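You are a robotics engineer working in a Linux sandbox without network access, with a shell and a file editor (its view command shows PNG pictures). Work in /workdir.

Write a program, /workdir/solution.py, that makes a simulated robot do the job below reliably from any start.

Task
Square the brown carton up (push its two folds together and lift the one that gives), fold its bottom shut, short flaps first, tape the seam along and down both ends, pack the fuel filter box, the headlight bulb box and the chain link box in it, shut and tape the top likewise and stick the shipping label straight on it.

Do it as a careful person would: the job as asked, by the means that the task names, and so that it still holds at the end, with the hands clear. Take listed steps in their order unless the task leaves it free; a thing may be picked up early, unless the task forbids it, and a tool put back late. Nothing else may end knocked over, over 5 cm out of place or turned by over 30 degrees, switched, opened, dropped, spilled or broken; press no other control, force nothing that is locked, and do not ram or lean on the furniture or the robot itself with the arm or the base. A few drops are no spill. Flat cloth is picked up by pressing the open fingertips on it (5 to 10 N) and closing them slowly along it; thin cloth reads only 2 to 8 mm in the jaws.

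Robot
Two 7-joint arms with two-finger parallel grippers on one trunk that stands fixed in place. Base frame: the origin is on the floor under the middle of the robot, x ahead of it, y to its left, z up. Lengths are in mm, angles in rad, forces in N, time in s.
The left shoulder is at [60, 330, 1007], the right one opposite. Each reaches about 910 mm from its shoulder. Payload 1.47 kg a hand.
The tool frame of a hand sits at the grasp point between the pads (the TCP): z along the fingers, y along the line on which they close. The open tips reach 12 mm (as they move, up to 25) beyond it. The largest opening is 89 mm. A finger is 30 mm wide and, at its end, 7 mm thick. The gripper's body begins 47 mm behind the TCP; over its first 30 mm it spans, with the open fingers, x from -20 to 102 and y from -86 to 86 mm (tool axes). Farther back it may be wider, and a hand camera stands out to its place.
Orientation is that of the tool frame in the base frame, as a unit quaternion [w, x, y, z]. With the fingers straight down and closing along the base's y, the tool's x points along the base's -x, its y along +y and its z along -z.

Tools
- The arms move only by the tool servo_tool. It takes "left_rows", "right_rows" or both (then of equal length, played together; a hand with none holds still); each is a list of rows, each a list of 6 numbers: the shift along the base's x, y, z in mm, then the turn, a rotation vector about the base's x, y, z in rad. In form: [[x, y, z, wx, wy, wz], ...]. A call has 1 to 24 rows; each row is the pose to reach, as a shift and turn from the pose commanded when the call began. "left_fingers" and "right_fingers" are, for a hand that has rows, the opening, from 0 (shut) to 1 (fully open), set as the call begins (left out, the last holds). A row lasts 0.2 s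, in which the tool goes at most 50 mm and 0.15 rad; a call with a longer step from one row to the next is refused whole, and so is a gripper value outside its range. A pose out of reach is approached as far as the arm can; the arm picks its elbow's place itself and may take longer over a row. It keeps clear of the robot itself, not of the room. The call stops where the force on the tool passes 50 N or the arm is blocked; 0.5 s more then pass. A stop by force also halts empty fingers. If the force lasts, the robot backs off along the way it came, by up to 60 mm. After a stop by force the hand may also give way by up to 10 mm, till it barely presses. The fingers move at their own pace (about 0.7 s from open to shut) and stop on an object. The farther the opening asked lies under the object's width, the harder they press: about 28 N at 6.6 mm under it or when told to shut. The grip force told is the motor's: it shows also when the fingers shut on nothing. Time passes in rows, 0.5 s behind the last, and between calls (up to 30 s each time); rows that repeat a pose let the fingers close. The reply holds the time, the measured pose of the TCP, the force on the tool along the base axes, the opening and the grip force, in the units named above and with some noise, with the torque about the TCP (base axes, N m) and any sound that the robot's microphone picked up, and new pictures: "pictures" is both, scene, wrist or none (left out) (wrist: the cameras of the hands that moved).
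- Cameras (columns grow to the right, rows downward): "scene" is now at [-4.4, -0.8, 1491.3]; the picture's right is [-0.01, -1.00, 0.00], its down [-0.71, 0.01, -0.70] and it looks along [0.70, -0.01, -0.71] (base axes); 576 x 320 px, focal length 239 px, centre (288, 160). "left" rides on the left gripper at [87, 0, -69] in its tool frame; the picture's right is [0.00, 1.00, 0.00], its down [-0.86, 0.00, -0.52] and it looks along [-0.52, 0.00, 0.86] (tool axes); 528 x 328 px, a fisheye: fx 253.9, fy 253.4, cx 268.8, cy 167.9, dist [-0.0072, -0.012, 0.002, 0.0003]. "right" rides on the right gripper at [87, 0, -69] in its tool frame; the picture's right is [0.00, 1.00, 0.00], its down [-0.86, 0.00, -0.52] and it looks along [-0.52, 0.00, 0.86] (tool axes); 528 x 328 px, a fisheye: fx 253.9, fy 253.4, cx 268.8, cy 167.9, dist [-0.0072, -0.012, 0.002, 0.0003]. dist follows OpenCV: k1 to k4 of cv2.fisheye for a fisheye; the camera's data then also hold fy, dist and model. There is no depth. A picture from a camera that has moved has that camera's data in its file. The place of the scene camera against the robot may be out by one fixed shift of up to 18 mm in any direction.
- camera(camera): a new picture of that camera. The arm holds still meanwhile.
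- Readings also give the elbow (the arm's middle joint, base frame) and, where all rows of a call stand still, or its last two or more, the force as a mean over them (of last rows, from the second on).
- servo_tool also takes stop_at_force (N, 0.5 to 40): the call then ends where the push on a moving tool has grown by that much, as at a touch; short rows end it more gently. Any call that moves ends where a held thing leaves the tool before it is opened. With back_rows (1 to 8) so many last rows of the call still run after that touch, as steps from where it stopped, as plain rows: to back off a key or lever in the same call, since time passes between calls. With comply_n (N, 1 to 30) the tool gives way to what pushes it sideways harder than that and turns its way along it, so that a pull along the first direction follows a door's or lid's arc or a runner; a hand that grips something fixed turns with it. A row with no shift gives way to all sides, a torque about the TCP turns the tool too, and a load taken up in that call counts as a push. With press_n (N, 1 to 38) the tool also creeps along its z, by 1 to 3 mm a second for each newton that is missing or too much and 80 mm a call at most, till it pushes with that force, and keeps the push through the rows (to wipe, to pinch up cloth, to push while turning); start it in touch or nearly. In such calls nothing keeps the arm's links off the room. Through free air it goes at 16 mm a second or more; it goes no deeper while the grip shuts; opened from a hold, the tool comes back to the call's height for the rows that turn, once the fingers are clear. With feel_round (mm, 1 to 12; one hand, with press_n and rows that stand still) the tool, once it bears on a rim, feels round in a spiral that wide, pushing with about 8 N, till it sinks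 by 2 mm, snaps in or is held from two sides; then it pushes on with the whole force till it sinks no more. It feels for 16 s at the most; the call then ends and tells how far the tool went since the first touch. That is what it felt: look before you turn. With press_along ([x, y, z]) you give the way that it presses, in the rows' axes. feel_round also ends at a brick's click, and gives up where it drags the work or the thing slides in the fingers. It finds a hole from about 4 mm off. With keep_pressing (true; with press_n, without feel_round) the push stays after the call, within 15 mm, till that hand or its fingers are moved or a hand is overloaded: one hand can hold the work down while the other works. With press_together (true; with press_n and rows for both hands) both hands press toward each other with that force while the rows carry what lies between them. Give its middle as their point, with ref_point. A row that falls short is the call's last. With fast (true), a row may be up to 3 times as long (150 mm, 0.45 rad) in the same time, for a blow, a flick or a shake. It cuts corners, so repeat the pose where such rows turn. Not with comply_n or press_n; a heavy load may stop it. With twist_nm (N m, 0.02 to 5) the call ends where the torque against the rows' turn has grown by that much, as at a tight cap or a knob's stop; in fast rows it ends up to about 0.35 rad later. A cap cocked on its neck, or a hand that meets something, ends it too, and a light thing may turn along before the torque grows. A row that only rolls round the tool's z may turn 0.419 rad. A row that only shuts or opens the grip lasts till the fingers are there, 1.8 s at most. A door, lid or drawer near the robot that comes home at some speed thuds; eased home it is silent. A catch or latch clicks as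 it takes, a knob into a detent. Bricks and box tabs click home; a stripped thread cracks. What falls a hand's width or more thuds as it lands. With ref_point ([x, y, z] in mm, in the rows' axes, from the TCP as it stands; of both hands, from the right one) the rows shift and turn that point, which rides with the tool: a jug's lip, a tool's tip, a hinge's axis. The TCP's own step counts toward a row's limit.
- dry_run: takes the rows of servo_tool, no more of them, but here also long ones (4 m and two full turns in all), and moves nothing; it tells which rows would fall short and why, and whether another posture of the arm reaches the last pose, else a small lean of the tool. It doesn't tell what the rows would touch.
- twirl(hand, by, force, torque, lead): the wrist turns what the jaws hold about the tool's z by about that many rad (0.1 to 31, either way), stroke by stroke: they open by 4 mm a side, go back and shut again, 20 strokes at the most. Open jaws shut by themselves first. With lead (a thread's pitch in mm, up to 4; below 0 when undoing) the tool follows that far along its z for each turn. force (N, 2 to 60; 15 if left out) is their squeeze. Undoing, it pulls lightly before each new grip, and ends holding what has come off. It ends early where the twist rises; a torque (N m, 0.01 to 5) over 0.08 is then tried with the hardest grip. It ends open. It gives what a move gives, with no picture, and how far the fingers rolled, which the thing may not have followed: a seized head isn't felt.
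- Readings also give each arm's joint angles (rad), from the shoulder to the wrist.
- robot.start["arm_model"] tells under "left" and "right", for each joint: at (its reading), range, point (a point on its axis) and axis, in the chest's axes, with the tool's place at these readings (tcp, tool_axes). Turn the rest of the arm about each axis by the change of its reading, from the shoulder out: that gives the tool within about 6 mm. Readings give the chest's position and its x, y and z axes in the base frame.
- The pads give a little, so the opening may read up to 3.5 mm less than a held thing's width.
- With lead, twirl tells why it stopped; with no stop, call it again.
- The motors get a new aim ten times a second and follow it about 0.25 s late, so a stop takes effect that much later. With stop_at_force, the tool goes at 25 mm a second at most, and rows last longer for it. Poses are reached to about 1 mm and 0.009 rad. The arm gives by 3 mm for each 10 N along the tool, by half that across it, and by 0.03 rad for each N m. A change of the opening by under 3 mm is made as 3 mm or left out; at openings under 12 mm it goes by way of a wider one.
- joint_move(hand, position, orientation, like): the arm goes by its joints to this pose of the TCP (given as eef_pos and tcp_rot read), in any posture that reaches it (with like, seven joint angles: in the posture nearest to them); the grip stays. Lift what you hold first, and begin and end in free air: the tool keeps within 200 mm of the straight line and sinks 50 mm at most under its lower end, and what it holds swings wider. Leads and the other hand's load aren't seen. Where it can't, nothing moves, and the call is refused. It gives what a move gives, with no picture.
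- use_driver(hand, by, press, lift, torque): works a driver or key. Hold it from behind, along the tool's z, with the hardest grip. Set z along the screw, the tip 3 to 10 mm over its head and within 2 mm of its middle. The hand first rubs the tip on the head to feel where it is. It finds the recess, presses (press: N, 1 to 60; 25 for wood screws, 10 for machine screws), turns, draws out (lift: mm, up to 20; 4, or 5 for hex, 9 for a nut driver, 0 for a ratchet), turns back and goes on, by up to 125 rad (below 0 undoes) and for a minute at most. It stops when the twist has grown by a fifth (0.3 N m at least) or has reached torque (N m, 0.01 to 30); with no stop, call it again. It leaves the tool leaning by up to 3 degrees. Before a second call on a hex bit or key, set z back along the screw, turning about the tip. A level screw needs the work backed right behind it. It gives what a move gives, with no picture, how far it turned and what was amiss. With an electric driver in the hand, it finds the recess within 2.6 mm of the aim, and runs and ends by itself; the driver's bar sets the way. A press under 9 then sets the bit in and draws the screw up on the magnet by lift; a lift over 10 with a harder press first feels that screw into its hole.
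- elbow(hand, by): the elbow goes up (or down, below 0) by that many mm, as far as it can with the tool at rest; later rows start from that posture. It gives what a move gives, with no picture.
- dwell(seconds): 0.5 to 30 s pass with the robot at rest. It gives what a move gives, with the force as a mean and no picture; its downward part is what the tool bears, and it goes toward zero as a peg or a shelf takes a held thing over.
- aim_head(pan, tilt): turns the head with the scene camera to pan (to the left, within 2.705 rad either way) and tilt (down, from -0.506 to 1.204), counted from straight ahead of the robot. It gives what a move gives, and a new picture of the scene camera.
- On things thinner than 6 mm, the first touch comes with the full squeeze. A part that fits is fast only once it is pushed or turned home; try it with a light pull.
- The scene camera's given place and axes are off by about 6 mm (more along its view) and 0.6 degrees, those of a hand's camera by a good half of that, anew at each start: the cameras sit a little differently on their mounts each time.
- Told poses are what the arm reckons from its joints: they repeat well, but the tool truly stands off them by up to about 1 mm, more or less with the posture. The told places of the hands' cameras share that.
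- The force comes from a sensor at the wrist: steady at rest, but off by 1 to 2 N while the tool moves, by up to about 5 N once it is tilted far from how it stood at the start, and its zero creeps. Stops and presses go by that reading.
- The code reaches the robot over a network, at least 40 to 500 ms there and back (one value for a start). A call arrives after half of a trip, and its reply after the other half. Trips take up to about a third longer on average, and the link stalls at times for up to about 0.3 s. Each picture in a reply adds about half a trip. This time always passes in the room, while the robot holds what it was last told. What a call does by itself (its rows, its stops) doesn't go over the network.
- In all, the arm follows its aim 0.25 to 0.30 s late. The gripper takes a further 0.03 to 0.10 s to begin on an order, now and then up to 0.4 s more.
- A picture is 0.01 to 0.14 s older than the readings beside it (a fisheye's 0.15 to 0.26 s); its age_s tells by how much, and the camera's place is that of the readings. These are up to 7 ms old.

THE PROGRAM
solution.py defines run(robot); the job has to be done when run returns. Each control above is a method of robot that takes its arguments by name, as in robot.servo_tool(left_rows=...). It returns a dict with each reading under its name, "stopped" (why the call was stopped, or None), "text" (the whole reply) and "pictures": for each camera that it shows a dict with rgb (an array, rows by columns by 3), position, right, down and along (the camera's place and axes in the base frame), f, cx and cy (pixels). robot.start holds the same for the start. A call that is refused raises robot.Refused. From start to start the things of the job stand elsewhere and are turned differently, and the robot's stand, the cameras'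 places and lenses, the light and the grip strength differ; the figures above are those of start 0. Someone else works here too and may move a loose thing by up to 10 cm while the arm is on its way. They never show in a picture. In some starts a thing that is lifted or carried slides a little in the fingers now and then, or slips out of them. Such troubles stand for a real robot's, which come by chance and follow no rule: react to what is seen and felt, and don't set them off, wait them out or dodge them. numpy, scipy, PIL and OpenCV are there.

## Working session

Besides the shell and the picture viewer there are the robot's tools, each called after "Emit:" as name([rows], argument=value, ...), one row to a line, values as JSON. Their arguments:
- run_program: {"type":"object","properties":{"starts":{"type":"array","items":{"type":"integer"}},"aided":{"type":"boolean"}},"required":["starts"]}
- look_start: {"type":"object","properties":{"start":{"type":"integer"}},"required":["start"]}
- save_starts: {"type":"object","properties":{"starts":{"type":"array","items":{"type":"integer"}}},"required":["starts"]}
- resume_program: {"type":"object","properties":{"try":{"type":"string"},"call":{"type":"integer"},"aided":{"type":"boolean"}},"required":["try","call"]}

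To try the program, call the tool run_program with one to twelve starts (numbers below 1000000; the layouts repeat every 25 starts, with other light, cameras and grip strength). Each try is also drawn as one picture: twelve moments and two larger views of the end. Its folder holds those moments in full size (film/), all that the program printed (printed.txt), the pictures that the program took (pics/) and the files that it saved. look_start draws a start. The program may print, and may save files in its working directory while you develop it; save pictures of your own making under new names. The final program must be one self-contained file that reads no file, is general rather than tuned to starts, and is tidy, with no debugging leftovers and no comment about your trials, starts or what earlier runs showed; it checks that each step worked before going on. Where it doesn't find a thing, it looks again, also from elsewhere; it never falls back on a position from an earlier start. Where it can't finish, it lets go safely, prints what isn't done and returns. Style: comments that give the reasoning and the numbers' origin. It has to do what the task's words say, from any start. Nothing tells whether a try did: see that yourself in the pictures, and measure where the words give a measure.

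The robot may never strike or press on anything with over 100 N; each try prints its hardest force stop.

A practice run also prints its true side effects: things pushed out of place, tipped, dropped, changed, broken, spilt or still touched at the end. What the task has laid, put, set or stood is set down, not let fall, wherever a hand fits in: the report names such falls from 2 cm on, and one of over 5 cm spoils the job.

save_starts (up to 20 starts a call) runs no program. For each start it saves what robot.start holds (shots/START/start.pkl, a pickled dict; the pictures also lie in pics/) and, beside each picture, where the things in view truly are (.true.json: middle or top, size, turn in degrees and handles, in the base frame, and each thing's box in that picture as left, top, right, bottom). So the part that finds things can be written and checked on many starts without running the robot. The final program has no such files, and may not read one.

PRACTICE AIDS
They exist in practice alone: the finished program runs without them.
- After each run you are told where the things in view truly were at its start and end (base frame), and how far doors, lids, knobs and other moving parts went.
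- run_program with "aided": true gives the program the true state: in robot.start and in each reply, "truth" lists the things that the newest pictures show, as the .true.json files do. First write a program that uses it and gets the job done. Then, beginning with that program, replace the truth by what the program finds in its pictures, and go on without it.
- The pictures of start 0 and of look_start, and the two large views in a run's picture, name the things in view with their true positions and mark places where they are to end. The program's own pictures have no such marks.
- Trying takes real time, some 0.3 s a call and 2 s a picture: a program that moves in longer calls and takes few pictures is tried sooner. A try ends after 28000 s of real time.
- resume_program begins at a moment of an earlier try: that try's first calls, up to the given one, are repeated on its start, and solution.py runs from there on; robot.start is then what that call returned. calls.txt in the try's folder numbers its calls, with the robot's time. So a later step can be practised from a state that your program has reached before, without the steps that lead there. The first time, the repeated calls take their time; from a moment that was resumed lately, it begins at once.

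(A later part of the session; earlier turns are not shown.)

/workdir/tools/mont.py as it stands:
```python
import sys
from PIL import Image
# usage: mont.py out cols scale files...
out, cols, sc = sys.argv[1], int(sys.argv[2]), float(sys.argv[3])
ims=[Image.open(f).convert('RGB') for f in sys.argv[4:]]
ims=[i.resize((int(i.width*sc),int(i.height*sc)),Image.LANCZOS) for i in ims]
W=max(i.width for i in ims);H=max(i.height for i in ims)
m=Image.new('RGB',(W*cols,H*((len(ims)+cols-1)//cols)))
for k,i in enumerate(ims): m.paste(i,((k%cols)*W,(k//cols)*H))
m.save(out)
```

```bash
cd /workdir && cat prog/e_job.py | tail -n +331; cat prog/z_dev.py
```

```text
    # ------------------------------------------------------------ folding

    def measure_rim(self, height):
        self.rest(LEFT)
        return self.measure(RIGHT, rim_model(height), self.carton.at(z=height + RIM), 230, .62, 'standing open')

    def fold(self, height):
        """Folds the upper four flaps of the carton, whose middle is so high; the left hand then holds them.

        A flap takes 4 N and the carton weighs 1 N, so every push is balanced by the other hand or comes from above.
        Flaps spring half way back, so each is held until the next one covers it.
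        """
        self.measure_rim(height)
        middle, yaw = self.carton.raised(height), self.carton.yaw

        def left_short(angle):      # the fingertips' end face rolls over the flap from its upper edge to its lower one
            upper = angle < 32
            point = on_flap(middle, -Y, angle, np.interp(angle, [32, 90], [68, 56]) - (0 if upper else 30), -12)
            return put(point, ori(yaw - 90, 58), (15 if upper else -15, 0, TIP))

        def right_short(angle):     # one finger folds this flap, and the other comes down on the left one
            return pressing(on_flap(middle, Y, angle, HALF_L - OPEN / 2, -12), yaw, 10, OPEN, 1)
        self.travel({LEFT: left_short(-12), RIGHT: right_short(-12)}, self.over(), {LEFT: 0, RIGHT: OPEN})
        idle = self.force(RIGHT)[2]
        self.path({LEFT: [left_short(a) for a in (0, 15, 30, 45, 60, 75, 90, 90, 90, 90)],
                   RIGHT: [right_short(a) for a in (0, 15, 30, 42, 48, 52, 56, 70, 82, 95)]}, step=6)
        if self.force(RIGHT)[2] - idle < 1.5:
            raise Setback('the short flaps are not under the fingers')

        # The far flap is pressed on its edge and drawn in by friction; from 45 degrees on it keeps the short ones down.
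        self.shift(LEFT, middle.at(0, 40, 110) - middle.p)
        self.move(LEFT, far_flap_pose(middle, 0, 30), far_flap_pose(middle, 0, 8))
        depths = {0: 12, 10: 12, 22: 10, 30: 8, 38: 6, 45: 5, 60: 4, 75: 4, 90: 8}
        self.move(LEFT, *(far_flap_pose(middle, a, -depth) for a, depth in depths.items() if a <= 45), step=4)
        self.shift(RIGHT, 110 * UP, step=15)
        self.move(LEFT, *(far_flap_pose(middle, a, -depth) for a, depth in depths.items() if a > 45), step=6)
        far = pressing(middle.at(42, -5, LID), yaw + 95, 50)        # with the knuckles out of the near flap's arc
        self.travel({RIGHT: moved(far, 15 * UP)}, self.over() - 30, {RIGHT: 0})
        if abs(self.bear(RIGHT, far, 15)) > 7:
            raise Setback('the far flap is not down')

        # One left finger folds the near flap, and the other comes down on the far one.
        def near(angle):
            return pressing(on_flap(middle, X, angle, HALF_W - 24, 70), yaw - 90, 45, 48, 1)
        self.travel({LEFT: near(-12)}, self.over() - 20, {LEFT: 48})
        idle = self.force(LEFT)[2]
        self.move(LEFT, *(near(a) for a in range(0, 91, 15)), step=6)
        if not -3 < self.bear(LEFT, near(90), 15, idle) < 8:
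            raise Setback('the flaps are not shut')
        self.shift(RIGHT, middle.at(0, -60, 60) - middle.p)
        self.height, self.lid_held = height + LID, True

    # ------------------------------------------------------------ taping

    def pick_gun(self):
        self.close_in(RIGHT, GUN, lambda: gun_grasp(self.places[GUN]), 130)
        pose = gun_grasp(self.places[GUN])
        self.move(RIGHT, moved(pose, 60 * UP), gap=60)
        if self.move(RIGHT, pose, touch=6) and self.pose(RIGHT)[0][2] > pose[0][2] + 4:
            raise Setback('the fingers met something above the tape gun')
        self.take(RIGHT, GUN, 23)

    def put_back(self, hand):
        """Returns the held thing to where it was taken from."""
        pose = self.holding[hand]
        self.move(hand, moved(pose, (self.aim[hand][0][2] - pose[0][2]) * UP), moved(pose, 40 * UP), step=30, turn=.1)
        self.set_down(hand, pose, self.gap(hand) + (35 if hand == RIGHT else 12))
        self.shift(hand, 80 * UP)

    def make_way(self, middle):
        """Once the tape holds the flaps the left hand leaves the seam, but it still has to keep the carton from tipping."""
        *way, hold = way_aside(middle)
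        self.shift(LEFT, middle.at(0, 10, 35) - middle.p, step=15)
        self.move(LEFT, moved(self.aim[LEFT], -60 * X), *way, gap=0)
        self.bear(LEFT, hold, 15)

    def tape(self, height):
        self.measure(RIGHT, lid_model(height), self.carton.at(0, -90, height + LID), 260, .52, 'shut')
        middle, yaw = self.carton.raised(height), self.carton.yaw
        self.pick_gun()
        # Half a turn of the wrist points the gun down. Midway the elbow is set so that the wrist has the range for it.
        midway = middle.at(0, -240, 270), ori(0, 45, -90)
        beside = gun_pose(middle.at(0, -320, 110), yaw, 40)
        self.travel({RIGHT: midway}, midway[0][2], step=30, turn=.1)
        self.unwind(RIGHT, midway, GUN_POSTURE)

        # What the gun's own weight does to the force and to the arm, at both ends of its range of pitch.
        idle, sag = {}, {}
        for pitch, pose in ((40, beside), (95, gun_pose(middle.at(0, -150, -4), yaw, 95))):
            self.move(RIGHT, pose, step=30, turn=.1)
            self.wait()
            idle[pitch], sag[pitch] = self.force(RIGHT), self.pose(RIGHT)[0] - pose[0]
        error = np.zeros(3)         # of the carton's and the roller's places, as felt so far

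        def roll_to(point, normal, pitch):
            """Tape sticks only where the roller presses, but over 5 N twist the gun in the jaws: keep to 4 N."""
            part = (pitch - 40) / 55
            give = part * GIVE[95] + (1 - part) * GIVE[40]
            for _ in range(8):
                roller = middle.at(*point + error - 4 * give @ normal) - part * sag[95] - (1 - part) * sag[40]
                self.move(RIGHT, gun_pose(roller, yaw, pitch), step=4, turn=.06)
                force = (self.force(RIGHT) - part * idle[95] - (1 - part) * idle[40]) @ Rz(yaw) * (Y + UP)
                felt = unit(force + normal)
                error[:] += np.clip(.8 * (force @ felt - 4) * (felt @ give @ felt), -3, 3) * felt
                if 2.5 < force @ felt < 8:
                    return
            raise Setback('the roller lost the carton')

        for point, normal, pitch in tape_stroke():
            roll_to(point, normal, pitch)
            if point[1] == -30:
                self.make_way(middle)
        for pitch in (46, 52, 56):  # raising the handle brings the blade to the tape
            self.move(RIGHT, gun_pose(middle.at(*point + error - 5 * normal) - sag[40], yaw, pitch), turn=.05)
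            if 'snap' in self.heard:
                break
        self.move(RIGHT, gun_pose(middle.at(0, 140, 20), yaw, 55), gun_pose(middle.at(0, 140, 120), yaw, 55), step=12)
        self.move(RIGHT, gun_pose(middle.at(0, -220, 120), yaw, 55), beside, midway, step=30, turn=.1)
        self.unwind(RIGHT, midway)
        self.move(LEFT, *way_aside(middle)[::-1])
        self.lid_held = False
        self.rest(LEFT)
        self.put_back(RIGHT)
        self.check_tape(height)

    def check_tape(self, height):
        """Looks at the seam from above, and at each end from its side."""
        pic = self.measure(RIGHT, taped_model(height), self.carton.at(z=height + LID), 260, .45, 'shut')
        middle = self.carton.raised(height)
        seen = [taped(pic, middle, y, LID) for y in range(-90, 91, 30)]
        for hand in (RIGHT, LEFT):
            pic = self.look(hand, middle.at(0, SIDE[hand] * 290), 250, self.over())
            seen += [taped(pic, middle, SIDE[hand] * (HALF_L + BOARD), z) for z in (32, 14)]
        if not all(seen):
            raise Setback('the tape does not run along the seam and down both ends')

    # ------------------------------------------------------------ packing

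    def pack(self, name):
        slot = SLOTS[name]
        self.measure_rim(LID)
        ways = [(turn, slot.tilt, slot.grip) for turn in (0, 180)]
        if not self.box_grip(name, ways):
            self.park(name, footprint(self.carton, HALF_W, HALF_L))
        self.pick_box(name, ways)
        above = [slot_pose(self.carton, name, z - slot.floor) for z in (205, 190, 145, 100)]
        self.travel({LEFT: above[0]}, self.over(), step=30)
        if self.move(LEFT, *above[1:], touch=6):
            raise Setback(f'the {name} met the carton')
        self.set_down(LEFT, slot_pose(self.carton, name), min(BOXES[name].width + 6, WIDEST_GAP))
        del self.places[name]
        self.move(LEFT, slot_pose(self.carton, name, 30), step=8)
        self.move(LEFT, *above[::-1], gap=30, step=20)

    # ------------------------------------------------------------ labelling

    def label_way(self):
        """The (skew, roll) of the pinch that keeps the level hand and its wrist farthest from the carton."""
        label, blocks = self.places[LABEL], self.others(LABEL)

        def merit(way):
            poses = [label_grasp(label, LABEL_HEIGHT, 75, *way, back) for back in (0, 35)]
            hand = clearance(np.vstack([hand_points(pose, 24) for pose in poses]), blocks)
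            wrist = clearance(V(*(wrist_place(LEFT, pose) for pose in poses)), blocks) - 65
            return min(hand, wrist, 25) - abs(way[0]) / 4 - abs(label.yaw + way[0]) / 10 + (way[1] > 0)
        return max(itertools.product(range(-40, 41, 10), (90, -90)), key=merit)

    def stick_label(self):
        self.rest(RIGHT)
        label = self.locate(LABEL)
        label = self.places[LABEL] = Place(label.p, wrap(label.yaw, 180))
        way = self.label_way()
        hover = label_grasp(label, LABEL_HEIGHT + 130, 75, *way, 35)
        azimuth = heading(hover[0] - SHOULDER[LEFT])
        self.travel({LEFT: (hover[0], ori(azimuth, 30))}, self.over())
        self.unwind(LEFT, self.aim[LEFT])
        self.move(LEFT, (hover[0], ori(azimuth, 85)), hover)
        self.move(LEFT, label_grasp(label, LABEL_HEIGHT - 6, 75, *way, 35), gap=24, step=20)
        self.move(LEFT, label_grasp(label, LABEL_HEIGHT - 2, 75, *way), step=8)
        self.grip(LEFT, 0)
        self.shift(LEFT, 40 * UP, step=4)
        self.shift(LEFT, 120 * UP, step=20)

        # The label's far end droops and lands first. Its near end sticks to the lower finger, so the right hand
        # pins it to the carton while the left one slides off.
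        target, top = Place(self.carton.p, self.carton.yaw - 90), 2 * LID
        self.move(LEFT, label_grasp(target, top + 130, 70, *way), step=25, turn=.1)
        self.move(LEFT, label_grasp(target, top + 60, 70, *way), step=20)

        def pat(y, above=0):
            return pressing(self.carton.at(0, y, top + above), self.carton.yaw + 90, 35, 30)
        self.travel({RIGHT: pat(-110, 40)}, self.over(), {RIGHT: 30})
        self.move(LEFT, label_grasp(target, top + 14, 70, *way), step=6)
        self.move(RIGHT, pat(-30, 25))
        self.move(RIGHT, pat(-30, -7), step=8)
        self.move(LEFT, label_grasp(target, top + 18, 70, *way), gap=13)
        self.move(LEFT, label_grasp(target.shifted(-36), top + 18, 70, *way), step=6)
        self.move(LEFT, label_grasp(target.shifted(-110), top + 120, 70, *way))
        self.move(RIGHT, pat(-30, 8), *(pat(y, above) for y in (5, 45) for above in (8, -6, 8)), pat(0, 60), step=15)

    # ------------------------------------------------------------ the whole

    def let_go(self):
        """Frees the hands without dropping or dragging anything."""
        for hand in (RIGHT, LEFT):
            self.aim[hand] = self.pose(hand)
            self.shift(hand, max(self.over() - self.aim[hand][0][2], 30) * UP, step=15)
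            if self.holding[hand] and self.gap(hand) > 10:
                self.put_back(hand)
            self.holding[hand] = None
            self.rest(hand)
        self.lid_held = False

    def steps(self):
        return [('find the things', self.survey),
                ('square the carton up', self.square),
                ('stand it bottom up', self.stand_up),
                ('fold the bottom shut', lambda: self.fold(RIM)),
                ('tape the bottom', lambda: self.tape(RIM)),
                ('turn the carton over', self.turn_over),
                *((f'pack the {name}', lambda name=name: self.pack(name)) for name in BOXES),
                ('fold the top shut', lambda: self.fold(LID)),
                ('tape the top', lambda: self.tape(LID)),
                ('stick the label on', self.stick_label)]


def run(robot):
    job = Job(robot)
    steps = job.steps()
    for number, (name, step) in enumerate(steps):
        for _ in range(3):
            try:
                step()
                break
            except (Setback, robot.Refused) as why:
                print(f'Could not {name}: {why}')
                job.let_go()
        else:
            print('Not done: ' + '; '.join(name for name, _ in steps[number:]))
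            return
    print('The carton is packed, taped and labelled.')


# ================================================================ DEV HARNESS
import pickle, base64, sys, traceback, time, zlib
np.set_printoptions(precision=1, suppress=True, linewidth=250)
_log = open('log.txt', 'w')
def log(*a): print(*a, file=_log, flush=True)
def _f(v, n=0): return ','.join('%.*f' % (n, x) for x in v)
class Spy:
    def __init__(s, robot, n): s.r = robot; s.start = robot.start; s.Refused = robot.Refused; s.n = n; s.last = dict(robot.start); s.job = None; s.recs = []
    def __getattr__(s, name):
        def f(**kw):
            fr = sys._getframe(1); chain = []
            while fr:
                if fr.f_code.co_name not in ('call', 'path', 'move', 'shift', '<lambda>', 'run', '<module>') and fr.f_code.co_filename == __file__: chain.append('%s:%d' % (fr.f_code.co_name, fr.f_lineno))
                fr = fr.f_back
            chain += ['dev:0'] * 2
            try: rep = getattr(s.r, name)(**kw)
            finally: s.n += 1
            s.last.update(rep); d = s.last
            T = {t['name'].replace('brown carton ', ''): t for t in rep.get('truth') or []}
            o = ' '.join('%s%.0f' % (''.join(w[0] for w in n.split()), t['now']) for n, t in sorted(T.items()) if abs(t.get('now', 0)) > 1.5 and n not in ('back wall', 'right wall'))
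            c = T.get('brown carton')
            if c: o += ' C %s y%.0f t%.0f' % (_f(c['centre']), c['yaw'], c['tilt'])
            if chain[0].startswith(('pack', 'set_down', 'park', 'take', 'carry')) or chain[1].startswith(('pack', 'set_down', 'park')): o += ''.join(' %s %s y%.0f t%.0f' % (n[:2], _f(T[n]['centre']), T[n]['yaw'], T[n]['tilt']) for n in BOXES if n in T and norm(V(*T[n]['centre'])[:2] - d['left_eef_pos'][:2]) < 70)
            hands = [h for h in HANDS if h + '_rows' in kw or kw.get('hand') == h or kw.get('camera') == h]
            txt = ''
            for h in HANDS:
                F = V(*d[h + '_force'])
                if h in hands: txt += ' %s[%s|F %s|g%.0f]' % (h[0].upper(), _f(d[h + '_eef_pos']), _f(F, 1), d[h + '_finger_gap'])
                elif norm(F) > 4: txt += ' %s[F %s]' % (h[0], _f(F))
                q = V(*d[h + '_joint angles'])
                if h in hands and (abs(q[[0, 2, 4, 6]]).max() > 2.95 or q[5] < -1.55 or q[3] > 2.75): txt += ' !q ' + _f(q, 1)
                if h + '_rows' in kw and not rep['stopped']:
                    e = norm(V(*d[h + '_eef_pos']) - s.job.aim[h][0] - kw[h + '_rows'][-1][:3])
                    if e > 6 + norm(F): txt += ' !short %.0f q %s' % (e, _f(q, 1))
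            st = rep.get('stopped')
            if o == getattr(s, 'o', None): o = ''
            else: s.o = o
            dull = chain[0].split(':')[0] in ('wait', 'picture', 'travel', 'unwind') and '!' not in txt and not st and not rep.get('heard') and all(norm(d[h + '_force']) < 6 for h in hands)
            who = [c for c in chain if c.split(':')[0] not in ('wait', 'picture', 'travel', 'look', 'grip', 'rest')][0]
            log('.' if dull else '', s.n, who, chain[0][:4] if chain[0] != who else '', txt, o, 'heard ' + str(rep['heard']) if rep.get('heard') else '', ('touch' if 'as was asked' in st else '!STOP ' + st[:150]) if st else '')
            s.recs.append((s.n, chain, {k: v for k, v in d.items() if k not in ('pictures', 'truth', 'arm_model')}, T))
            if name == 'camera': pickle.dump((rep['pictures'][kw['camera']], T, s.recs[-1][2], dict(s.job.mount)), open('p%03d.pkl' % s.n, 'wb'))
            s.T = T
            return rep
        return f
_match = match
def match(pic, model, guess, reach, spread):
    score, place = _match(pic, model, guess, reach, spread)
    name = next((n for n, m in MODELS.items() if m[0] is model), 'carton')
    log('.' if reach > 300 else '', '# match', name, '%.2f' % score, _f(place.p[:2], 1), '%.1f' % place.yaw, 'moved', _f((place.p - guess.p)[:2], 1))
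    return score, place
_taped = taped
def taped(pic, middle, y, z):
    f = lambda xs: np.median(tones(pic, V([middle.at(x, y, z) for x in xs])) @ V(0, 1, -1))
    print('%.2f' % (f(range(-14, 15, 2)) - f([s * x for s in (-1, 1) for x in range(40, 66, 3)])), file=_log, end=' tape\n' if y == 90 or z == 14 else ' ')
    return _taped(pic, middle, y, z)
def snap(job, hand, p, R):
    job.travel({hand: (p, R)}, job.over()); job.picture(hand)
def run(robot):
    state = pickle.loads(zlib.decompress(base64.b64decode(DEV['state']))) if DEV.get('state') else None
    spy = Spy(robot, state['n'] if state else 0); job = spy.job = Job(spy)
    def unpack(v):
        if isinstance(v, dict): return {k: unpack(x) for k, x in v.items()}
        return Place(v[1], v[2]) if isinstance(v, tuple) and len(v) == 3 and isinstance(v[0], str) and v[0] == 'Place' else v
    def pack(v):
        if isinstance(v, dict): return {k: pack(x) for k, x in v.items()}
        return ('Place', v.p, v.yaw) if isinstance(v, Place) else v
    if state: job.__dict__.update(unpack(state['job'])); job.first_pics = {h: [0] * 9 for h in HANDS}
    try:
        for i, (name, step) in enumerate(job.steps()):
            if i < DEV['first']: continue
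            pickle.dump({'n': spy.n, 'job': pack({k: v for k, v in job.__dict__.items() if k not in ('robot', 'readings', 'first_pics')})}, open('state%d.pkl' % i, 'wb'))
            if i > DEV['last']: log('== END before', i, 'call', spy.n); break
            log('== STEP', i, name, 'call', spy.n, '%.0fs' % spy.last['clock'])
            for attempt in range(DEV['tries']):
                try: step(); break
                except (Setback, robot.Refused) as why:
                    log('!! SETBACK', name, why); print('SETBACK', name, str(why)[:100])
                    spy.camera(camera='scene')
                    if DEV['tries'] > 1: job.let_go()
            else: return
        if DEV.get('after'): exec(DEV['after'], globals(), {'job': job, 'spy': spy})
    except Exception:
        log(traceback.format_exc()); print('EXC', traceback.format_exc()[-300:])
    finally:
        pickle.dump(spy.recs, open('recs.pkl', 'wb'))
```

```bash
cd /workdir && cat tools/build.py tools/last.sh tools/sub.py; cat tools/t7.py tools/t9.py tools/t10.py; ls runs | tail -8
```

```text
"""build.py final | build.py FIRST LAST [RUN] [tries=N] [after=CODE]"""
import sys, glob, pickle, base64, zlib
src='\n'.join(open(f).read() for f in sorted(glob.glob('/workdir/prog/[a-y]_*.py')))
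open('/workdir/tmp/prog.py','w').write(src)
a=[x for x in sys.argv[1:] if '=' not in x]; kw=dict(x.split('=',1) for x in sys.argv[1:] if '=' in x)
if not a: sys.exit()
if a[0]!='final':
    dev={'first':int(a[0]),'last':int(a[1]),'tries':int(kw.get('tries',1)),'after':kw.get('after')}
    if len(a)>2:
        d=glob.glob('/workdir/runs/%s*'%a[2])[0]; raw=open(d+'/state%s.pkl'%a[0],'rb').read()
        dev['state']=base64.b64encode(zlib.compress(raw)).decode(); print('resume try',d.split('/')[-1],'call',pickle.loads(raw)['n'])
    src+=open('/workdir/prog/z_dev.py').read().replace('__file__','run.__code__.co_filename')+'\nDEV = %r\n'%dev
open('/workdir/solution.py','w').write(src); compile(src,'s','exec')
#!/bin/bash
# usage: last.sh FROMSTEP [npics cols scale]   (env R=run prefix)
d=$(ls -d /workdir/runs/${R}* | sort -V | tail -1); echo $d; sed -n "/== STEP ${1:-[0-9]*} /,\$p" $d/log.txt | grep -v '^\.'; tail -1 $d/calls.txt
[ -n "$2" ] && python3 /workdir/tools/mont.py /workdir/tmp/m.png ${3:-2} ${4:-1} $(ls $d/pics/*.png | sort -V | tail -$2)
date +%T
P='/workdir/prog/'
A,B,C,D,J,Z=[P+n for n in ('a_base.py','b_vision.py','c_arms.py','d_poses.py','e_job.py','z_dev.py')]
def sub(f,a,b,n=1):
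    s=open(f).read(); assert s.count(a)==n,(f,a,s.count(a)); open(f,'w').write(s.replace(a,b))
def between(f,a,b,new):
    """replace from the start of a up to (not including) b"""
    s=open(f).read(); assert s.count(a)==1,(a,s.count(a)); i=s.index(a); j=s.index(b,i); open(f,'w').write(s[:i]+new+s[j:])
"""whole job on the kinematic stand-in"""
import emu, re, sys
from emu import *
from t4 import tplaces
np.set_printoptions(precision=1,suppress=True,linewidth=200)
src=open('/workdir/tmp/prog.py').read()
src=re.sub(r"raise Setback\((?!'there is no room|f'the fingers have no)","IGN(",src).replace('error[:] +=','error[:] += 0 *').replace('if 2.5 < push < 8','if 1')
G={'IGN':lambda *a:None,'__name__':'x'}; exec(src,G)
E=pickle.load(open('/workdir/tmp/edges.pkl','rb'))
ARMS=[20]
class EJ(G['Job']):
    def picture(s,h): return None
    def park(s,name,k): print('P:'+name[:4],end=' '); super().park(name,k)
    def locate(s,name):
        hand,d=(RIGHT,370) if name in (FLAT,GUN) else (LEFT,320)
        s.look(hand,s.places[name].p,d,s.over()); return s.places[name]
    def measure(s,hand,model,target,d,*a): s.look(hand,target,d,s.over())
    def close_in(s,hand,name,grasp,hover): s.travel({hand:moved(grasp(),hover*UP)},s.over())
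    def bear(s,hand,pose,*a): s.move(hand,pose); return 0
    def check_tape(s,*a): pass
    def check_label(s,*a): pass
    def check_hold(s,*a): pass
    def check_packed(s,*a): pass
    def lay_out(s):
        for i in range(20):
            flat=s.places[FLAT]; (t,needed),end,angle=s.plan_flat(flat)
            if s.clear_away(needed): continue
            if norm(t.p-flat.p)>5: s.places[FLAT]=t
            elif angle: s.places[FLAT]=G['swung'](flat,end,angle)
            else: s.rest(LEFT); s.locate(FLAT); return flat
    def shift(s,hand,by,**k): return super().shift(hand,by*(20/36 if k.get('touch') else 1),**k)
    def call(s,c,**k):
        n=len(s.robot.trace); r=super().call(c,**k); fr=sys._getframe(1)
        while fr.f_code.co_name in ('path','move','shift','travel','look','grip','bear'): fr=fr.f_back
        who='%s:%d'%(fr.f_code.co_name,fr.f_lineno); blocks=s.others('')
        for q,err in s.robot.trace[n:]:
            pts={}; hp={}
            if err>5 and not who.startswith('rest'): s.note(who,'ERR',-err,' '.join('%s%s'%(h[0],q[h]) for h in HANDS if h+'_rows' in k))
            for h in HANDS:
                p,R,P,A=K[h].fk(q[h]); z=R[:,2]
                pts[h]=np.vstack([np.linspace(P[3],P[5],8),P[5]+A[5]*15,P[5]-A[5]*15,np.linspace(p-247*z,p-175*z,3)])
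                hp[h]=np.vstack([pts[h],p+R@CAMERA,np.linspace(p-175*z,p-70*z,4)])
                if h+'_rows' not in k: continue
                m=np.minimum(q[h]-K[h].rng[:,0],K[h].rng[:,1]-q[h])
                if m.min()<.3 and not who.startswith('rest'): s.note(who,h[0]+'J%d'%(m.argmin()+1),m.min())
                c=min(clearance(pts[h],blocks),pts[h][:,2].min()-800)-45
                if c<12 and not who.startswith(('set_down','pack','rest')): s.note(who,h[0]+'link',c)
            D=norm(hp[LEFT][:,None]-hp[RIGHT][None],axis=2); c=D.min()-90
            if c<ARMS[0]: s.note(who,'arms',c,'%d,%d'%np.unravel_index(D.argmin(),D.shape))
        return r
    def note(s,who,what,v,extra=''):
        if v<s.notes.get((who,what),(99,))[0]: s.notes[who,what]=v,extra
def sim(n,last=99,skip=()):
    q={h:K[h].ik(*REST[h],ELBOW_UP,pull=0)[0] for h in HANDS}
    j=EJ(Emu(q)); j.places={k:G['Place'](*v) for k,v in tplaces(n).items()}; j.near_edge,j.left_edge=E[n]; out=[]
    for i,(name,step) in enumerate(j.steps()):
        if not i or i>last or i in skip: continue
        j.notes={}
        try: step()
        except G['Setback'] as e: out.append('%d !!%s'%(i,e)); break
        out+=['%d:%s %s %.2g %s'%(i,*k,*v) for k,v in j.notes.items()]
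    return out,j
def plan(n):
    o,j=sim(n,5,(3,4)); print(n,j.bench.p[:2],'; '.join(o)) if j.bench else print(n,o)
if __name__=='__main__':
    for n in map(int,sys.argv[1:]) if sys.argv[1:] else range(25): print(n,'; '.join(sim(n)[0]))
"""stage tests from cached states"""
from t7 import *
import os,copy
def pk(v):
    if isinstance(v, dict): return {k: pk(x) for k, x in v.items()}
    return ('Place', v.p, v.yaw) if isinstance(v, G['Place']) else v
def up_(v):
    if isinstance(v, dict): return {k: up_(x) for k, x in v.items()}
    return G['Place'](v[1], v[2]) if isinstance(v, tuple) and len(v) == 3 and isinstance(v[0], str) else v
def fresh():
    return EJ(Emu({h:K[h].ik(*REST[h],ELBOW_UP,pull=0)[0] for h in HANDS}))
def cache():
    S={}
    for n in range(25):
        for last in (1,2):
            j=sim(n,last)[1]; S[n,last]=pk({k:j.__dict__[k] for k in ('places','carton','height','near_edge','left_edge','bench')})
    pickle.dump(S,open('/workdir/tmp/states.pkl','wb'))
if not os.path.exists('/workdir/tmp/states.pkl'): cache()
S=pickle.load(open('/workdir/tmp/states.pkl','rb'))
def stage(n,steps,after=2,height=None,drop=()):
    j=fresh(); j.__dict__.update(up_(S[n,after])); j.notes={}
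    if height: j.height=height
    for d in drop: j.places.pop(d)
    for i in steps:
        try: j.steps()[i][1]()
        except G['Setback'] as e: j.notes[str(e),'ERR']=(-999,'')
    return j
def worst(j,key):
    l=[(v[0],k,v[1]) for k,v in j.notes.items() if k[1].startswith(key)]
    return min(l) if l else None
def show(w): return '-' if not w else '%s %s %.2g %s'%(*w[1],w[0],w[2])
from t9 import *
for n in range(25):
    s=S[n,2]; print(n,s['places'][LABEL][1][:2].round(),round(wrap(s['places'][LABEL][2],180)),s['bench'][1][:2],end=' ')
    for skew in (-30,-15,0,15,30):
        EJ.label_way=lambda s:(skew,-90)
        j=stage(n,(11,),height=2*LID,drop=BOXES)
        e,m,l=worst(j,'ERR'),worst(j,'lJ'),worst(j,'llink')
        print('|',skew,'ERR' if e else '',m and '%s %.2f'%(m[1][1],m[0]) or '',l and 'link %.0f'%l[0] or '',end='')
    print()
042_start2
043_start2
044_start2
045_start2
046_start2
047_start2
048_start2
049_start2
```

```bash
cd /workdir && python3 tools/build.py 10 10 049
```

```text
resume try 049_start2 call 275
```

Emit:
resume_program(try="049_start2", call=275, aided=true)

```text
start 2: the program ran to its end; ended at 794 s after 95 calls; force stops 0; side effects: none; picture: runs/050_start2/film.png
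truly, at the start (base frame, mm): brown carton middle [550.0, -185.0, 802.0], turned -90.0 degrees; fuel filter box middle [477.0, 179.0, 822.0], turned -147.0 degrees; brown carton inside top [508.0, -185.0, 878.0], turned -90.0 degrees; headlight bulb box middle [433.0, 63.0, 820.0], turned -59.0 degrees; chain link box middle [627.0, 164.0, 814.0], turned -51.0 degrees; shipping label middle [622.0, 40.0, 875.0], turned -90.0 degrees; brown carton left bottom flap middle [468.0, -155.0, 808.0], turned to 0.0 degrees (shut 90.0, open 0.0); brown carton front bottom flap middle [464.0, -185.0, 802.0], turned to 0.0 degrees (shut 90.0, open 0.0); brown carton back bottom flap middle [464.0, -335.0, 811.0], turned to 0.0 degrees (shut 90.0, open 0.0); brown carton left wall middle [550.0, -155.0, 808.0], turned to 2.0 degrees (shut 90.0, open 0.0); brown carton back wall middle [550.0, -335.0, 811.0], turned to 178.0 degrees (shut 90.0, open 0.0); brown carton left top flap middle [632.0, -155.0, 808.0], turned to 0.0 degrees (shut 90.0, open 0.0); label stand middle [640.0, 40.0, 837.0], turned -90.0 degrees; brown carton front top flap middle [636.0, -185.0, 802.0], turned to 0.0 degrees (shut 90.0, open 0.0); brown carton back top flap middle [636.0, -335.0, 811.0], turned to 0.0 degrees (shut 90.0, open 0.0)
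truly, at the end (base frame, mm): brown carton middle [588.0, -175.0, 850.0], turned -89.0 degrees; shipping label middle [622.0, 40.0, 875.0], turned -90.0 degrees; red tape gun middle [561.0, -577.0, 829.0], turned 9.0 degrees; brown carton right wall middle [514.0, -287.0, 850.0], turned to 87.6 degrees (shut 90.0, open 0.0); brown carton right top flap middle [511.0, -249.0, 894.0], turned to 89.7 degrees (shut 90.0, open 0.0); brown carton left wall middle [509.0, -73.0, 850.0], turned to 87.6 degrees (shut 90.0, open 0.0); brown carton left top flap middle [511.0, -111.0, 894.0], turned to 89.7 degrees (shut 90.0, open 0.0); label stand middle [640.0, 40.0, 837.0], turned -90.0 degrees; brown carton back top flap middle [473.0, -184.0, 898.0], turned to 90.0 degrees (shut 90.0, open 0.0); brown carton front top flap middle [550.0, -176.0, 898.0], turned to 90.0 degrees (shut 90.0, open 0.0); brown carton back wall middle [434.0, -185.0, 850.0], turned to 92.4 degrees (shut 90.0, open 0.0); carton leaflet middle [869.0, -560.0, 924.0], turned -90.0 degrees
truly, parts that move: brown carton left bottom flap turns from 90 (shut) to 0 (open) degrees: 0 at the start, 0 to 89.7 on the way, 89.7 at the end; brown carton front bottom flap turns from 90 (shut) to 0 (open) degrees: 0 at the start, 0 to 90 on the way, 90 at the end; brown carton back bottom flap turns from 90 (shut) to 0 (open) degrees: 0 at the start, 0 to 90 on the way, 90 at the end; brown carton left wall turns from 90 (shut) to 0 (open) degrees: 2 at the start, 2 to 87.7 on the way, 87.6 at the end; brown carton back wall turns from 90 (shut) to 0 (open) degrees: 178 at the start, 92.3 to 178 on the way, 92.4 at the end; brown carton left top flap turns from 90 (shut) to 0 (open) degrees: 0 at the start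, 0 to 90 on the way, 89.7 at the end; brown carton front top flap turns from 90 (shut) to 0 (open) degrees: 0 at the start, -1.1 to 90.3 on the way, 90 at the end; brown carton back top flap turns from 90 (shut) to 0 (open) degrees: 0 at the start, -1.1 to 90.3 on the way, 90 at the end
```

```bash
cd /workdir && tools/last.sh 10 3 3 1 | grep -v roll_to | cut -c1-200
```

```text
/workdir/runs/050_start2
== STEP 10 tape the top call 275 617s
 # match carton 0.70 509.8,-179.2 1.2 moved 3.0,0.0
 # match tape gun 0.89 472.3,-607.3 9.7 moved 2.3,-0.3
 282 pick_gun:1090   l[F -4,4,16] R[507,-601,892|F -0.6,-0.6,0.7|g60]   
 283 pick_gun:1091   l[F -3,4,15] R[507,-601,832|F -0.7,-0.4,0.9|g60]   
 284 take:858 grip  l[F -3,4,15] R[507,-602,833|F -0.2,-0.3,0.7|g22] btf90 fbf90 ftf90 lbf90 ltf90 lw88 rtf90 C 587,-175,850 y-89 t90  
 285 take:863   l[F -2,3,15] R[507,-601,912|F -0.8,-0.4,-3.4|g22] btf90 fbf90 ftf90 lbf90 ltf90 lw88 rtf90 C 587,-175,850 y-89 t90 fu 511,-131,830 y93 t0  
 289 tape:1122   l[F -2,2,15] R[510,-366,1116|F -0.6,0.0,-2.5|g22]   
 291 tape:1122   l[F -2,3,15] R[510,-379,1045|F -1.0,-0.1,-3.5|g22]   
 314 make_way:1105   L[506,-94,946|F 0.0,-0.2,-0.2|g48]   !STOP stopped in row 3 (left hand): the held thing left the tool; the commanded pose is now the measured one
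 315 make_way:1105   L[506,-93,950|F -0.1,-0.2,0.0|g48]   
 316 make_way:1106   L[433,-177,940|F -0.1,0.2,0.2|g0]   
 317 bear:541   L[432,-176,920|F -2.3,2.1,5.7|g0]   
 318 bear:546   L[432,-176,919|F -4.1,3.7,10.8|g0]   
 319 bear:546   L[432,-176,919|F -4.4,4.2,13.5|g0]   
 346 tape:1146   l[F -2,1,13] R[501,50,1011|F -1.2,4.8,-2.7|g22]  heard snap 
 347 tape:1149   l[F -1,1,13] R[501,50,1157|F -1.2,0.0,-2.9|g22]   
 348 tape:1150   l[F -1,1,13] R[511,-387,1120|F -0.6,0.2,-3.0|g22]   
 349 tape:1150   l[F -1,1,13] R[514,-419,1123|F -1.3,-0.1,-3.2|g22]   
 352 tape:1152   L[406,-124,957|F 0.3,-0.2,0.1|g0]   
 356 put_back:1098   R[506,-602,872|F -1.1,-0.3,-2.9|g22] btf90 fbf90 ftf90 ltf90 lw88 rtf90 C 588,-175,850 y-89 t90  
 358 set_down:868   R[507,-601,843|F -1.0,-0.4,-2.9|g22]   
 359 set_down:868   R[507,-602,834|F -0.9,-0.5,-2.1|g22]   touch
 360 set_down:872 grip  R[506,-602,834|F -1.4,-0.4,0.9|g57]   
 361 put_back:1100   R[507,-601,914|F -1.2,-0.9,0.9|g57]   
 # match carton 0.63 511.4,-180.7 2.4 moved 1.6,-1.5
0.21 0.24 0.18 0.29 0.46 0.59 0.64 tape
0.74 0.78 tape
0.73 0.74 tape
== END before 11 call 370
370 793.7 s camera
04:18:30
```

View /workdir/tmp/m.png

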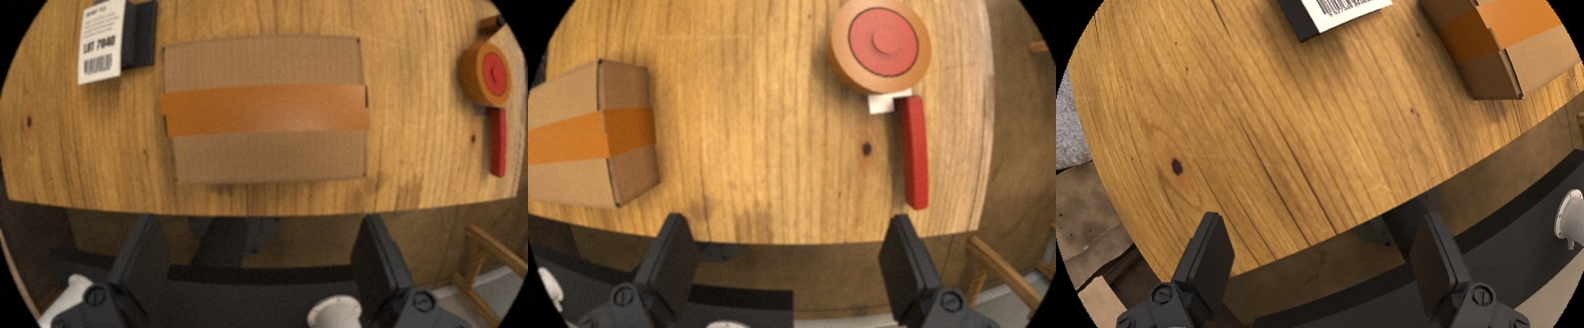

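```bash
cd /workdir; cat tools/emu.py tools/t8.py; cd tools && time python3 t10.py
```

```text
import sys; sys.path[:0]=['/workdir/tools','/workdir/tmp','/workdir/src']
from base0 import Kin, ARM, logR, rv, R2q, q2R
from prog import *
import pickle
np.set_printoptions(precision=1,suppress=True,linewidth=200)
K={h:Kin(ARM[h],V(0,0,1007)) for h in HANDS}
PAR=dict(pull=0.0,w=np.ones(7),q0=V(0,-.3,0,1.9,0,1.4,0),mask=np.ones(7))
def step(h,q,p,R):
    k=K[h]; W=np.diag(1/PAR['w'])
    for it in range(12):
        p1,R1,P,A=k.fk(q); e=np.r_[(p-p1)/300,logR(R@R1.T)]
        if it and norm(e)<1e-3: break
        J=np.vstack([np.cross(A,p1-P).T/300,A.T]); Ji=W@J.T@np.linalg.inv(J@W@J.T+1e-3*np.eye(6))
        dq=Ji@e
        lim=((q<=k.rng[:,0]+.051)&(dq<0))|((q>=k.rng[:,1]-.051)&(dq>0))
        if lim.any(): J[:,lim]=0; dq=J.T@np.linalg.solve(J@J.T+1e-3*np.eye(6),e)
        if it==0: dq+=PAR['pull']*(np.eye(7)-Ji@J)@((PAR['q0']-q)*PAR['mask'])
        q=np.clip(q+dq*min(1,.3/(abs(dq).max()+1e-9)),k.rng[:,0]+.05,k.rng[:,1]-.05)
    return q,norm(e)*300
class Emu:
    class Refused(Exception): pass
    def __init__(s,q,cmd=None):
        s.q={h:V(*q[h]) for h in HANDS}; s.cmd=dict(cmd) if cmd else {h:K[h].fk(s.q[h])[:2] for h in HANDS}; s.trace=[]; s.ends=[]; s.gap={h:89 for h in HANDS}; s.start=s.rep()
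    def rep(s):
        d={'stopped':None,'text':''}
        for h in HANDS: d.update({h+'_eef_pos':s.cmd[h][0],h+'_tcp_rot':R2q(s.cmd[h][1]),h+'_force':np.zeros(3),h+'_finger_gap':s.gap[h],h+'_joint angles':s.q[h]})
        return d
    def dwell(s,**k): return s.rep()
    def joint_move(s,hand,position,orientation,like):
        s.cmd[hand]=V(*position),q2R(orientation); s.q[hand]=K[hand].ik(*s.cmd[hand],like,pull=0)[0]; return s.rep()
    def servo_tool(s,**kw):
        c0=dict(s.cmd); hs=[h for h in HANDS if h+'_rows' in kw]
        for i in range(len(kw[hs[0]+'_rows'])):
            err=0
            for h in hs:
                r=kw[h+'_rows'][i]; s.cmd[h]=c0[h][0]+r[:3],rv(r[3:])@c0[h][1]; s.q[h],e=step(h,s.q[h],*s.cmd[h]); err=max(err,e)
            s.trace.append((dict(s.q),err))
        s.ends.append(dict(s.q)); return s.rep()
def unpack(v):
    if isinstance(v, dict): return {k: unpack(x) for k, x in v.items()}
    return Place(v[1], v[2]) if isinstance(v, tuple) and len(v) == 3 and isinstance(v[0], str) else v
if __name__=='__main__':
    st=pickle.load(open('/workdir/runs/040_start2/state2.pkl','rb')); recs={n:r for n,c,r,T in pickle.load(open('/workdir/runs/040_start2/recs.pkl','rb'))}
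    for pull in (0,.005,.02,.05):
        PAR['pull']=pull
        J=unpack(st['job']); e=Emu({h:recs[56][h+'_joint angles'] for h in HANDS},J['aim']); j=Job(e); j.__dict__.update(J)
        try: j.stand_up()
        except Setback: pass
        print(pull)
        for i in (0,1,3,4): print(' ',e.ends[i][LEFT],e.ends[i][RIGHT])
"""trace joints of some steps on the stand-in: t8.py layout first last"""
from t7 import *
import t7
def trace(n,first,last,show=True,skip=()):
    orig=EJ.call
    def call(s,c,**k):
        r=orig(s,c,**k); fr=sys._getframe(1)
        while fr.f_code.co_name in ('path','move','shift','travel','look','grip','bear'): fr=fr.f_back
        f=fr
        while f.f_code.co_name!='sim': f=f.f_back
        if c!='dwell' and f.f_locals['i']>=first: print('%s:%d'%(fr.f_code.co_name,fr.f_lineno),*[h[0]+str(s.robot.q[h]) for h in HANDS if h+'_rows' in k or k.get('hand')==h])
        return r
    EJ.call=call
    print(sim(n,last,skip)[0])
if __name__=='__main__': trace(*map(int,sys.argv[1:4]))
0 [673.  78.] -1 [ 540. -170.] | -30 ERR lJ7 0.05 | -15 ERR lJ7 0.05 | 0  lJ7 0.14 | 15  lJ6 0.29 | 30  lJ6 0.14 link -8
1 [655.  67.] 12 [ 500. -190.] | -30 ERR lJ7 0.05 | -15  lJ7 0.05 | 0  lJ7 0.23 | 15  lJ6 0.13 link -24| 30 ERR lJ5 0.05 link -45
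2 [622.  40.] 0 [ 500. -180.] | -30 ERR lJ7 0.05 | -15  lJ7 0.06 | 0  lJ6 0.30 | 15  lJ6 0.21 | 30  lJ6 0.05 link -18
3 [719. 104.] 2 [ 540. -170.] | -30 ERR lJ7 0.05 | -15 ERR lJ7 0.05 | 0  lJ7 0.10 | 15   link -4| 30  lJ6 0.17 link -45
4 [646.  83.] 19 [ 500. -180.] | -30 ERR lJ7 0.05 | -15  lJ7 0.05 | 0  lJ6 0.22 link 11| 15  lJ6 0.05 link -41| 30 ERR lJ6 0.05 link -45
5 [651. 123.] -20 [ 500. -210.] | -30 ERR lJ6 0.05 | -15 ERR lJ7 0.05 | 0  lJ7 0.29 | 15  lJ6 0.30 | 30  lJ6 0.28 
6 [597.  61.] -8 [ 490. -190.] | -30 ERR lJ7 0.05 | -15  lJ7 0.12 | 0  lJ6 0.26 | 15  lJ6 0.24 | 30  lJ6 0.14 
7 [722. -60.] 0 [ 540. -170.] | -30  lJ2 0.28 | -15  lJ2 0.29 link 11| 0   link -23| 15 ERR lJ4 0.28 link -23| 30 ERR lJ5 0.05 link -19
8 [617.  -7.] 7 [ 500. -200.] | -30 ERR lJ7 0.05 | -15  lJ7 0.05 | 0  lJ7 0.20 | 15  lJ6 0.10 link -13| 30 ERR lJ5 0.05 link -21
9 [590.  61.] -22 [ 490. -180.] | -30 ERR lJ7 0.05 | -15  lJ7 0.17 | 0  lJ6 0.23 | 15  lJ6 0.25 | 30  lJ6 0.23 
10 [668. -39.] 3 [ 500. -180.] | -30 ERR lJ7 0.05 | -15  lJ7 0.05 | 0   link -15| 15  lJ6 0.20 link -23| 30 ERR lJ6 0.06 link -30
11 [722. -10.] 0 [ 540. -170.] | -30  lJ2 0.26 | -15  lJ2 0.23 | 0   link 9| 15   link -23| 30 ERR lJ5 0.05 link -35
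12 [669. -40.] -8 [ 500. -180.] | -30 ERR lJ7 0.05 | -15  lJ7 0.05 | 0  lJ7 0.21 | 15   link -20| 30  lJ6 0.16 link -26
13 [622.  40.] 0 [ 500. -180.] | -30 ERR lJ7 0.05 | -15  lJ7 0.06 | 0  lJ6 0.30 | 15  lJ6 0.21 | 30  lJ6 0.05 link -18
14 [722.  40.] 0 [ 540. -170.] | -30 ERR lJ7 0.05 | -15 ERR lJ7 0.05 | 0   | 15   link -18| 30 ERR lJ5 0.05 link -45
15 [647.  45.] 0 [ 500. -180.] | -30 ERR lJ7 0.05 | -15  lJ7 0.05 | 0  lJ7 0.29 | 15  lJ6 0.24 | 30  lJ6 0.07 link -27
16 [672. -10.] 0 [ 500. -180.] | -30 ERR lJ7 0.05 | -15  lJ7 0.05 | 0  lJ7 0.21 | 15  lJ6 0.26 link -20| 30 ERR lJ6 0.10 link -44
17 [672. -10.] 0 [ 490. -200.] | -30 ERR lJ7 0.05 | -15  lJ7 0.05 | 0  lJ7 0.21 | 15  lJ6 0.26 link -19| 30 ERR lJ6 0.10 link -45
18 [622.  90.] 0 [ 500. -180.] | -30 ERR lJ7 0.05 | -15  lJ7 0.08 | 0  lJ6 0.28 | 15  lJ6 0.23 | 30  lJ6 0.09 link 5
19 [536. -18.] -6 [ 440. -240.] | -30 ERR lJ7 0.05 | -15  lJ7 0.21 | 0  lJ6 0.24 | 15  lJ6 0.16 | 30  lJ6 0.05 
20 [672.  40.] 0 [ 500. -180.] | -30 ERR lJ7 0.05 | -15  lJ7 0.05 | 0  lJ7 0.26 | 15  lJ6 0.27 link -5| 30  lJ6 0.09 link -45
21 [571.  60.] 35 [ 470. -180.] | -30 ERR lJ7 0.05 | -15  lJ6 0.12 | 0  lJ6 0.05 link -21| 15 ERR lJ5 0.05 link -44| 30 ERR lJ5 0.05 link -26
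22 [556. -19.] -8 [ 460. -230.] | -30 ERR lJ7 0.05 | -15  lJ7 0.15 | 0  lJ6 0.27 | 15  lJ6 0.19 | 30  lJ6 0.05 
23 [671. 113.] -5 [ 500. -180.] | -30 ERR lJ7 0.05 | -15  lJ7 0.06 | 0   | 15   | 30  lJ6 0.21 link -18
24 [558.  -2.] 3 [ 450. -210.] | -30 ERR lJ7 0.05 | -15  lJ7 0.24 | 0  lJ6 0.22 | 15  lJ6 0.10 link 11| 30  lJ6 0.05 link -19
real	0m22.696s
user	0m22.739s
sys	0m0.056s
```

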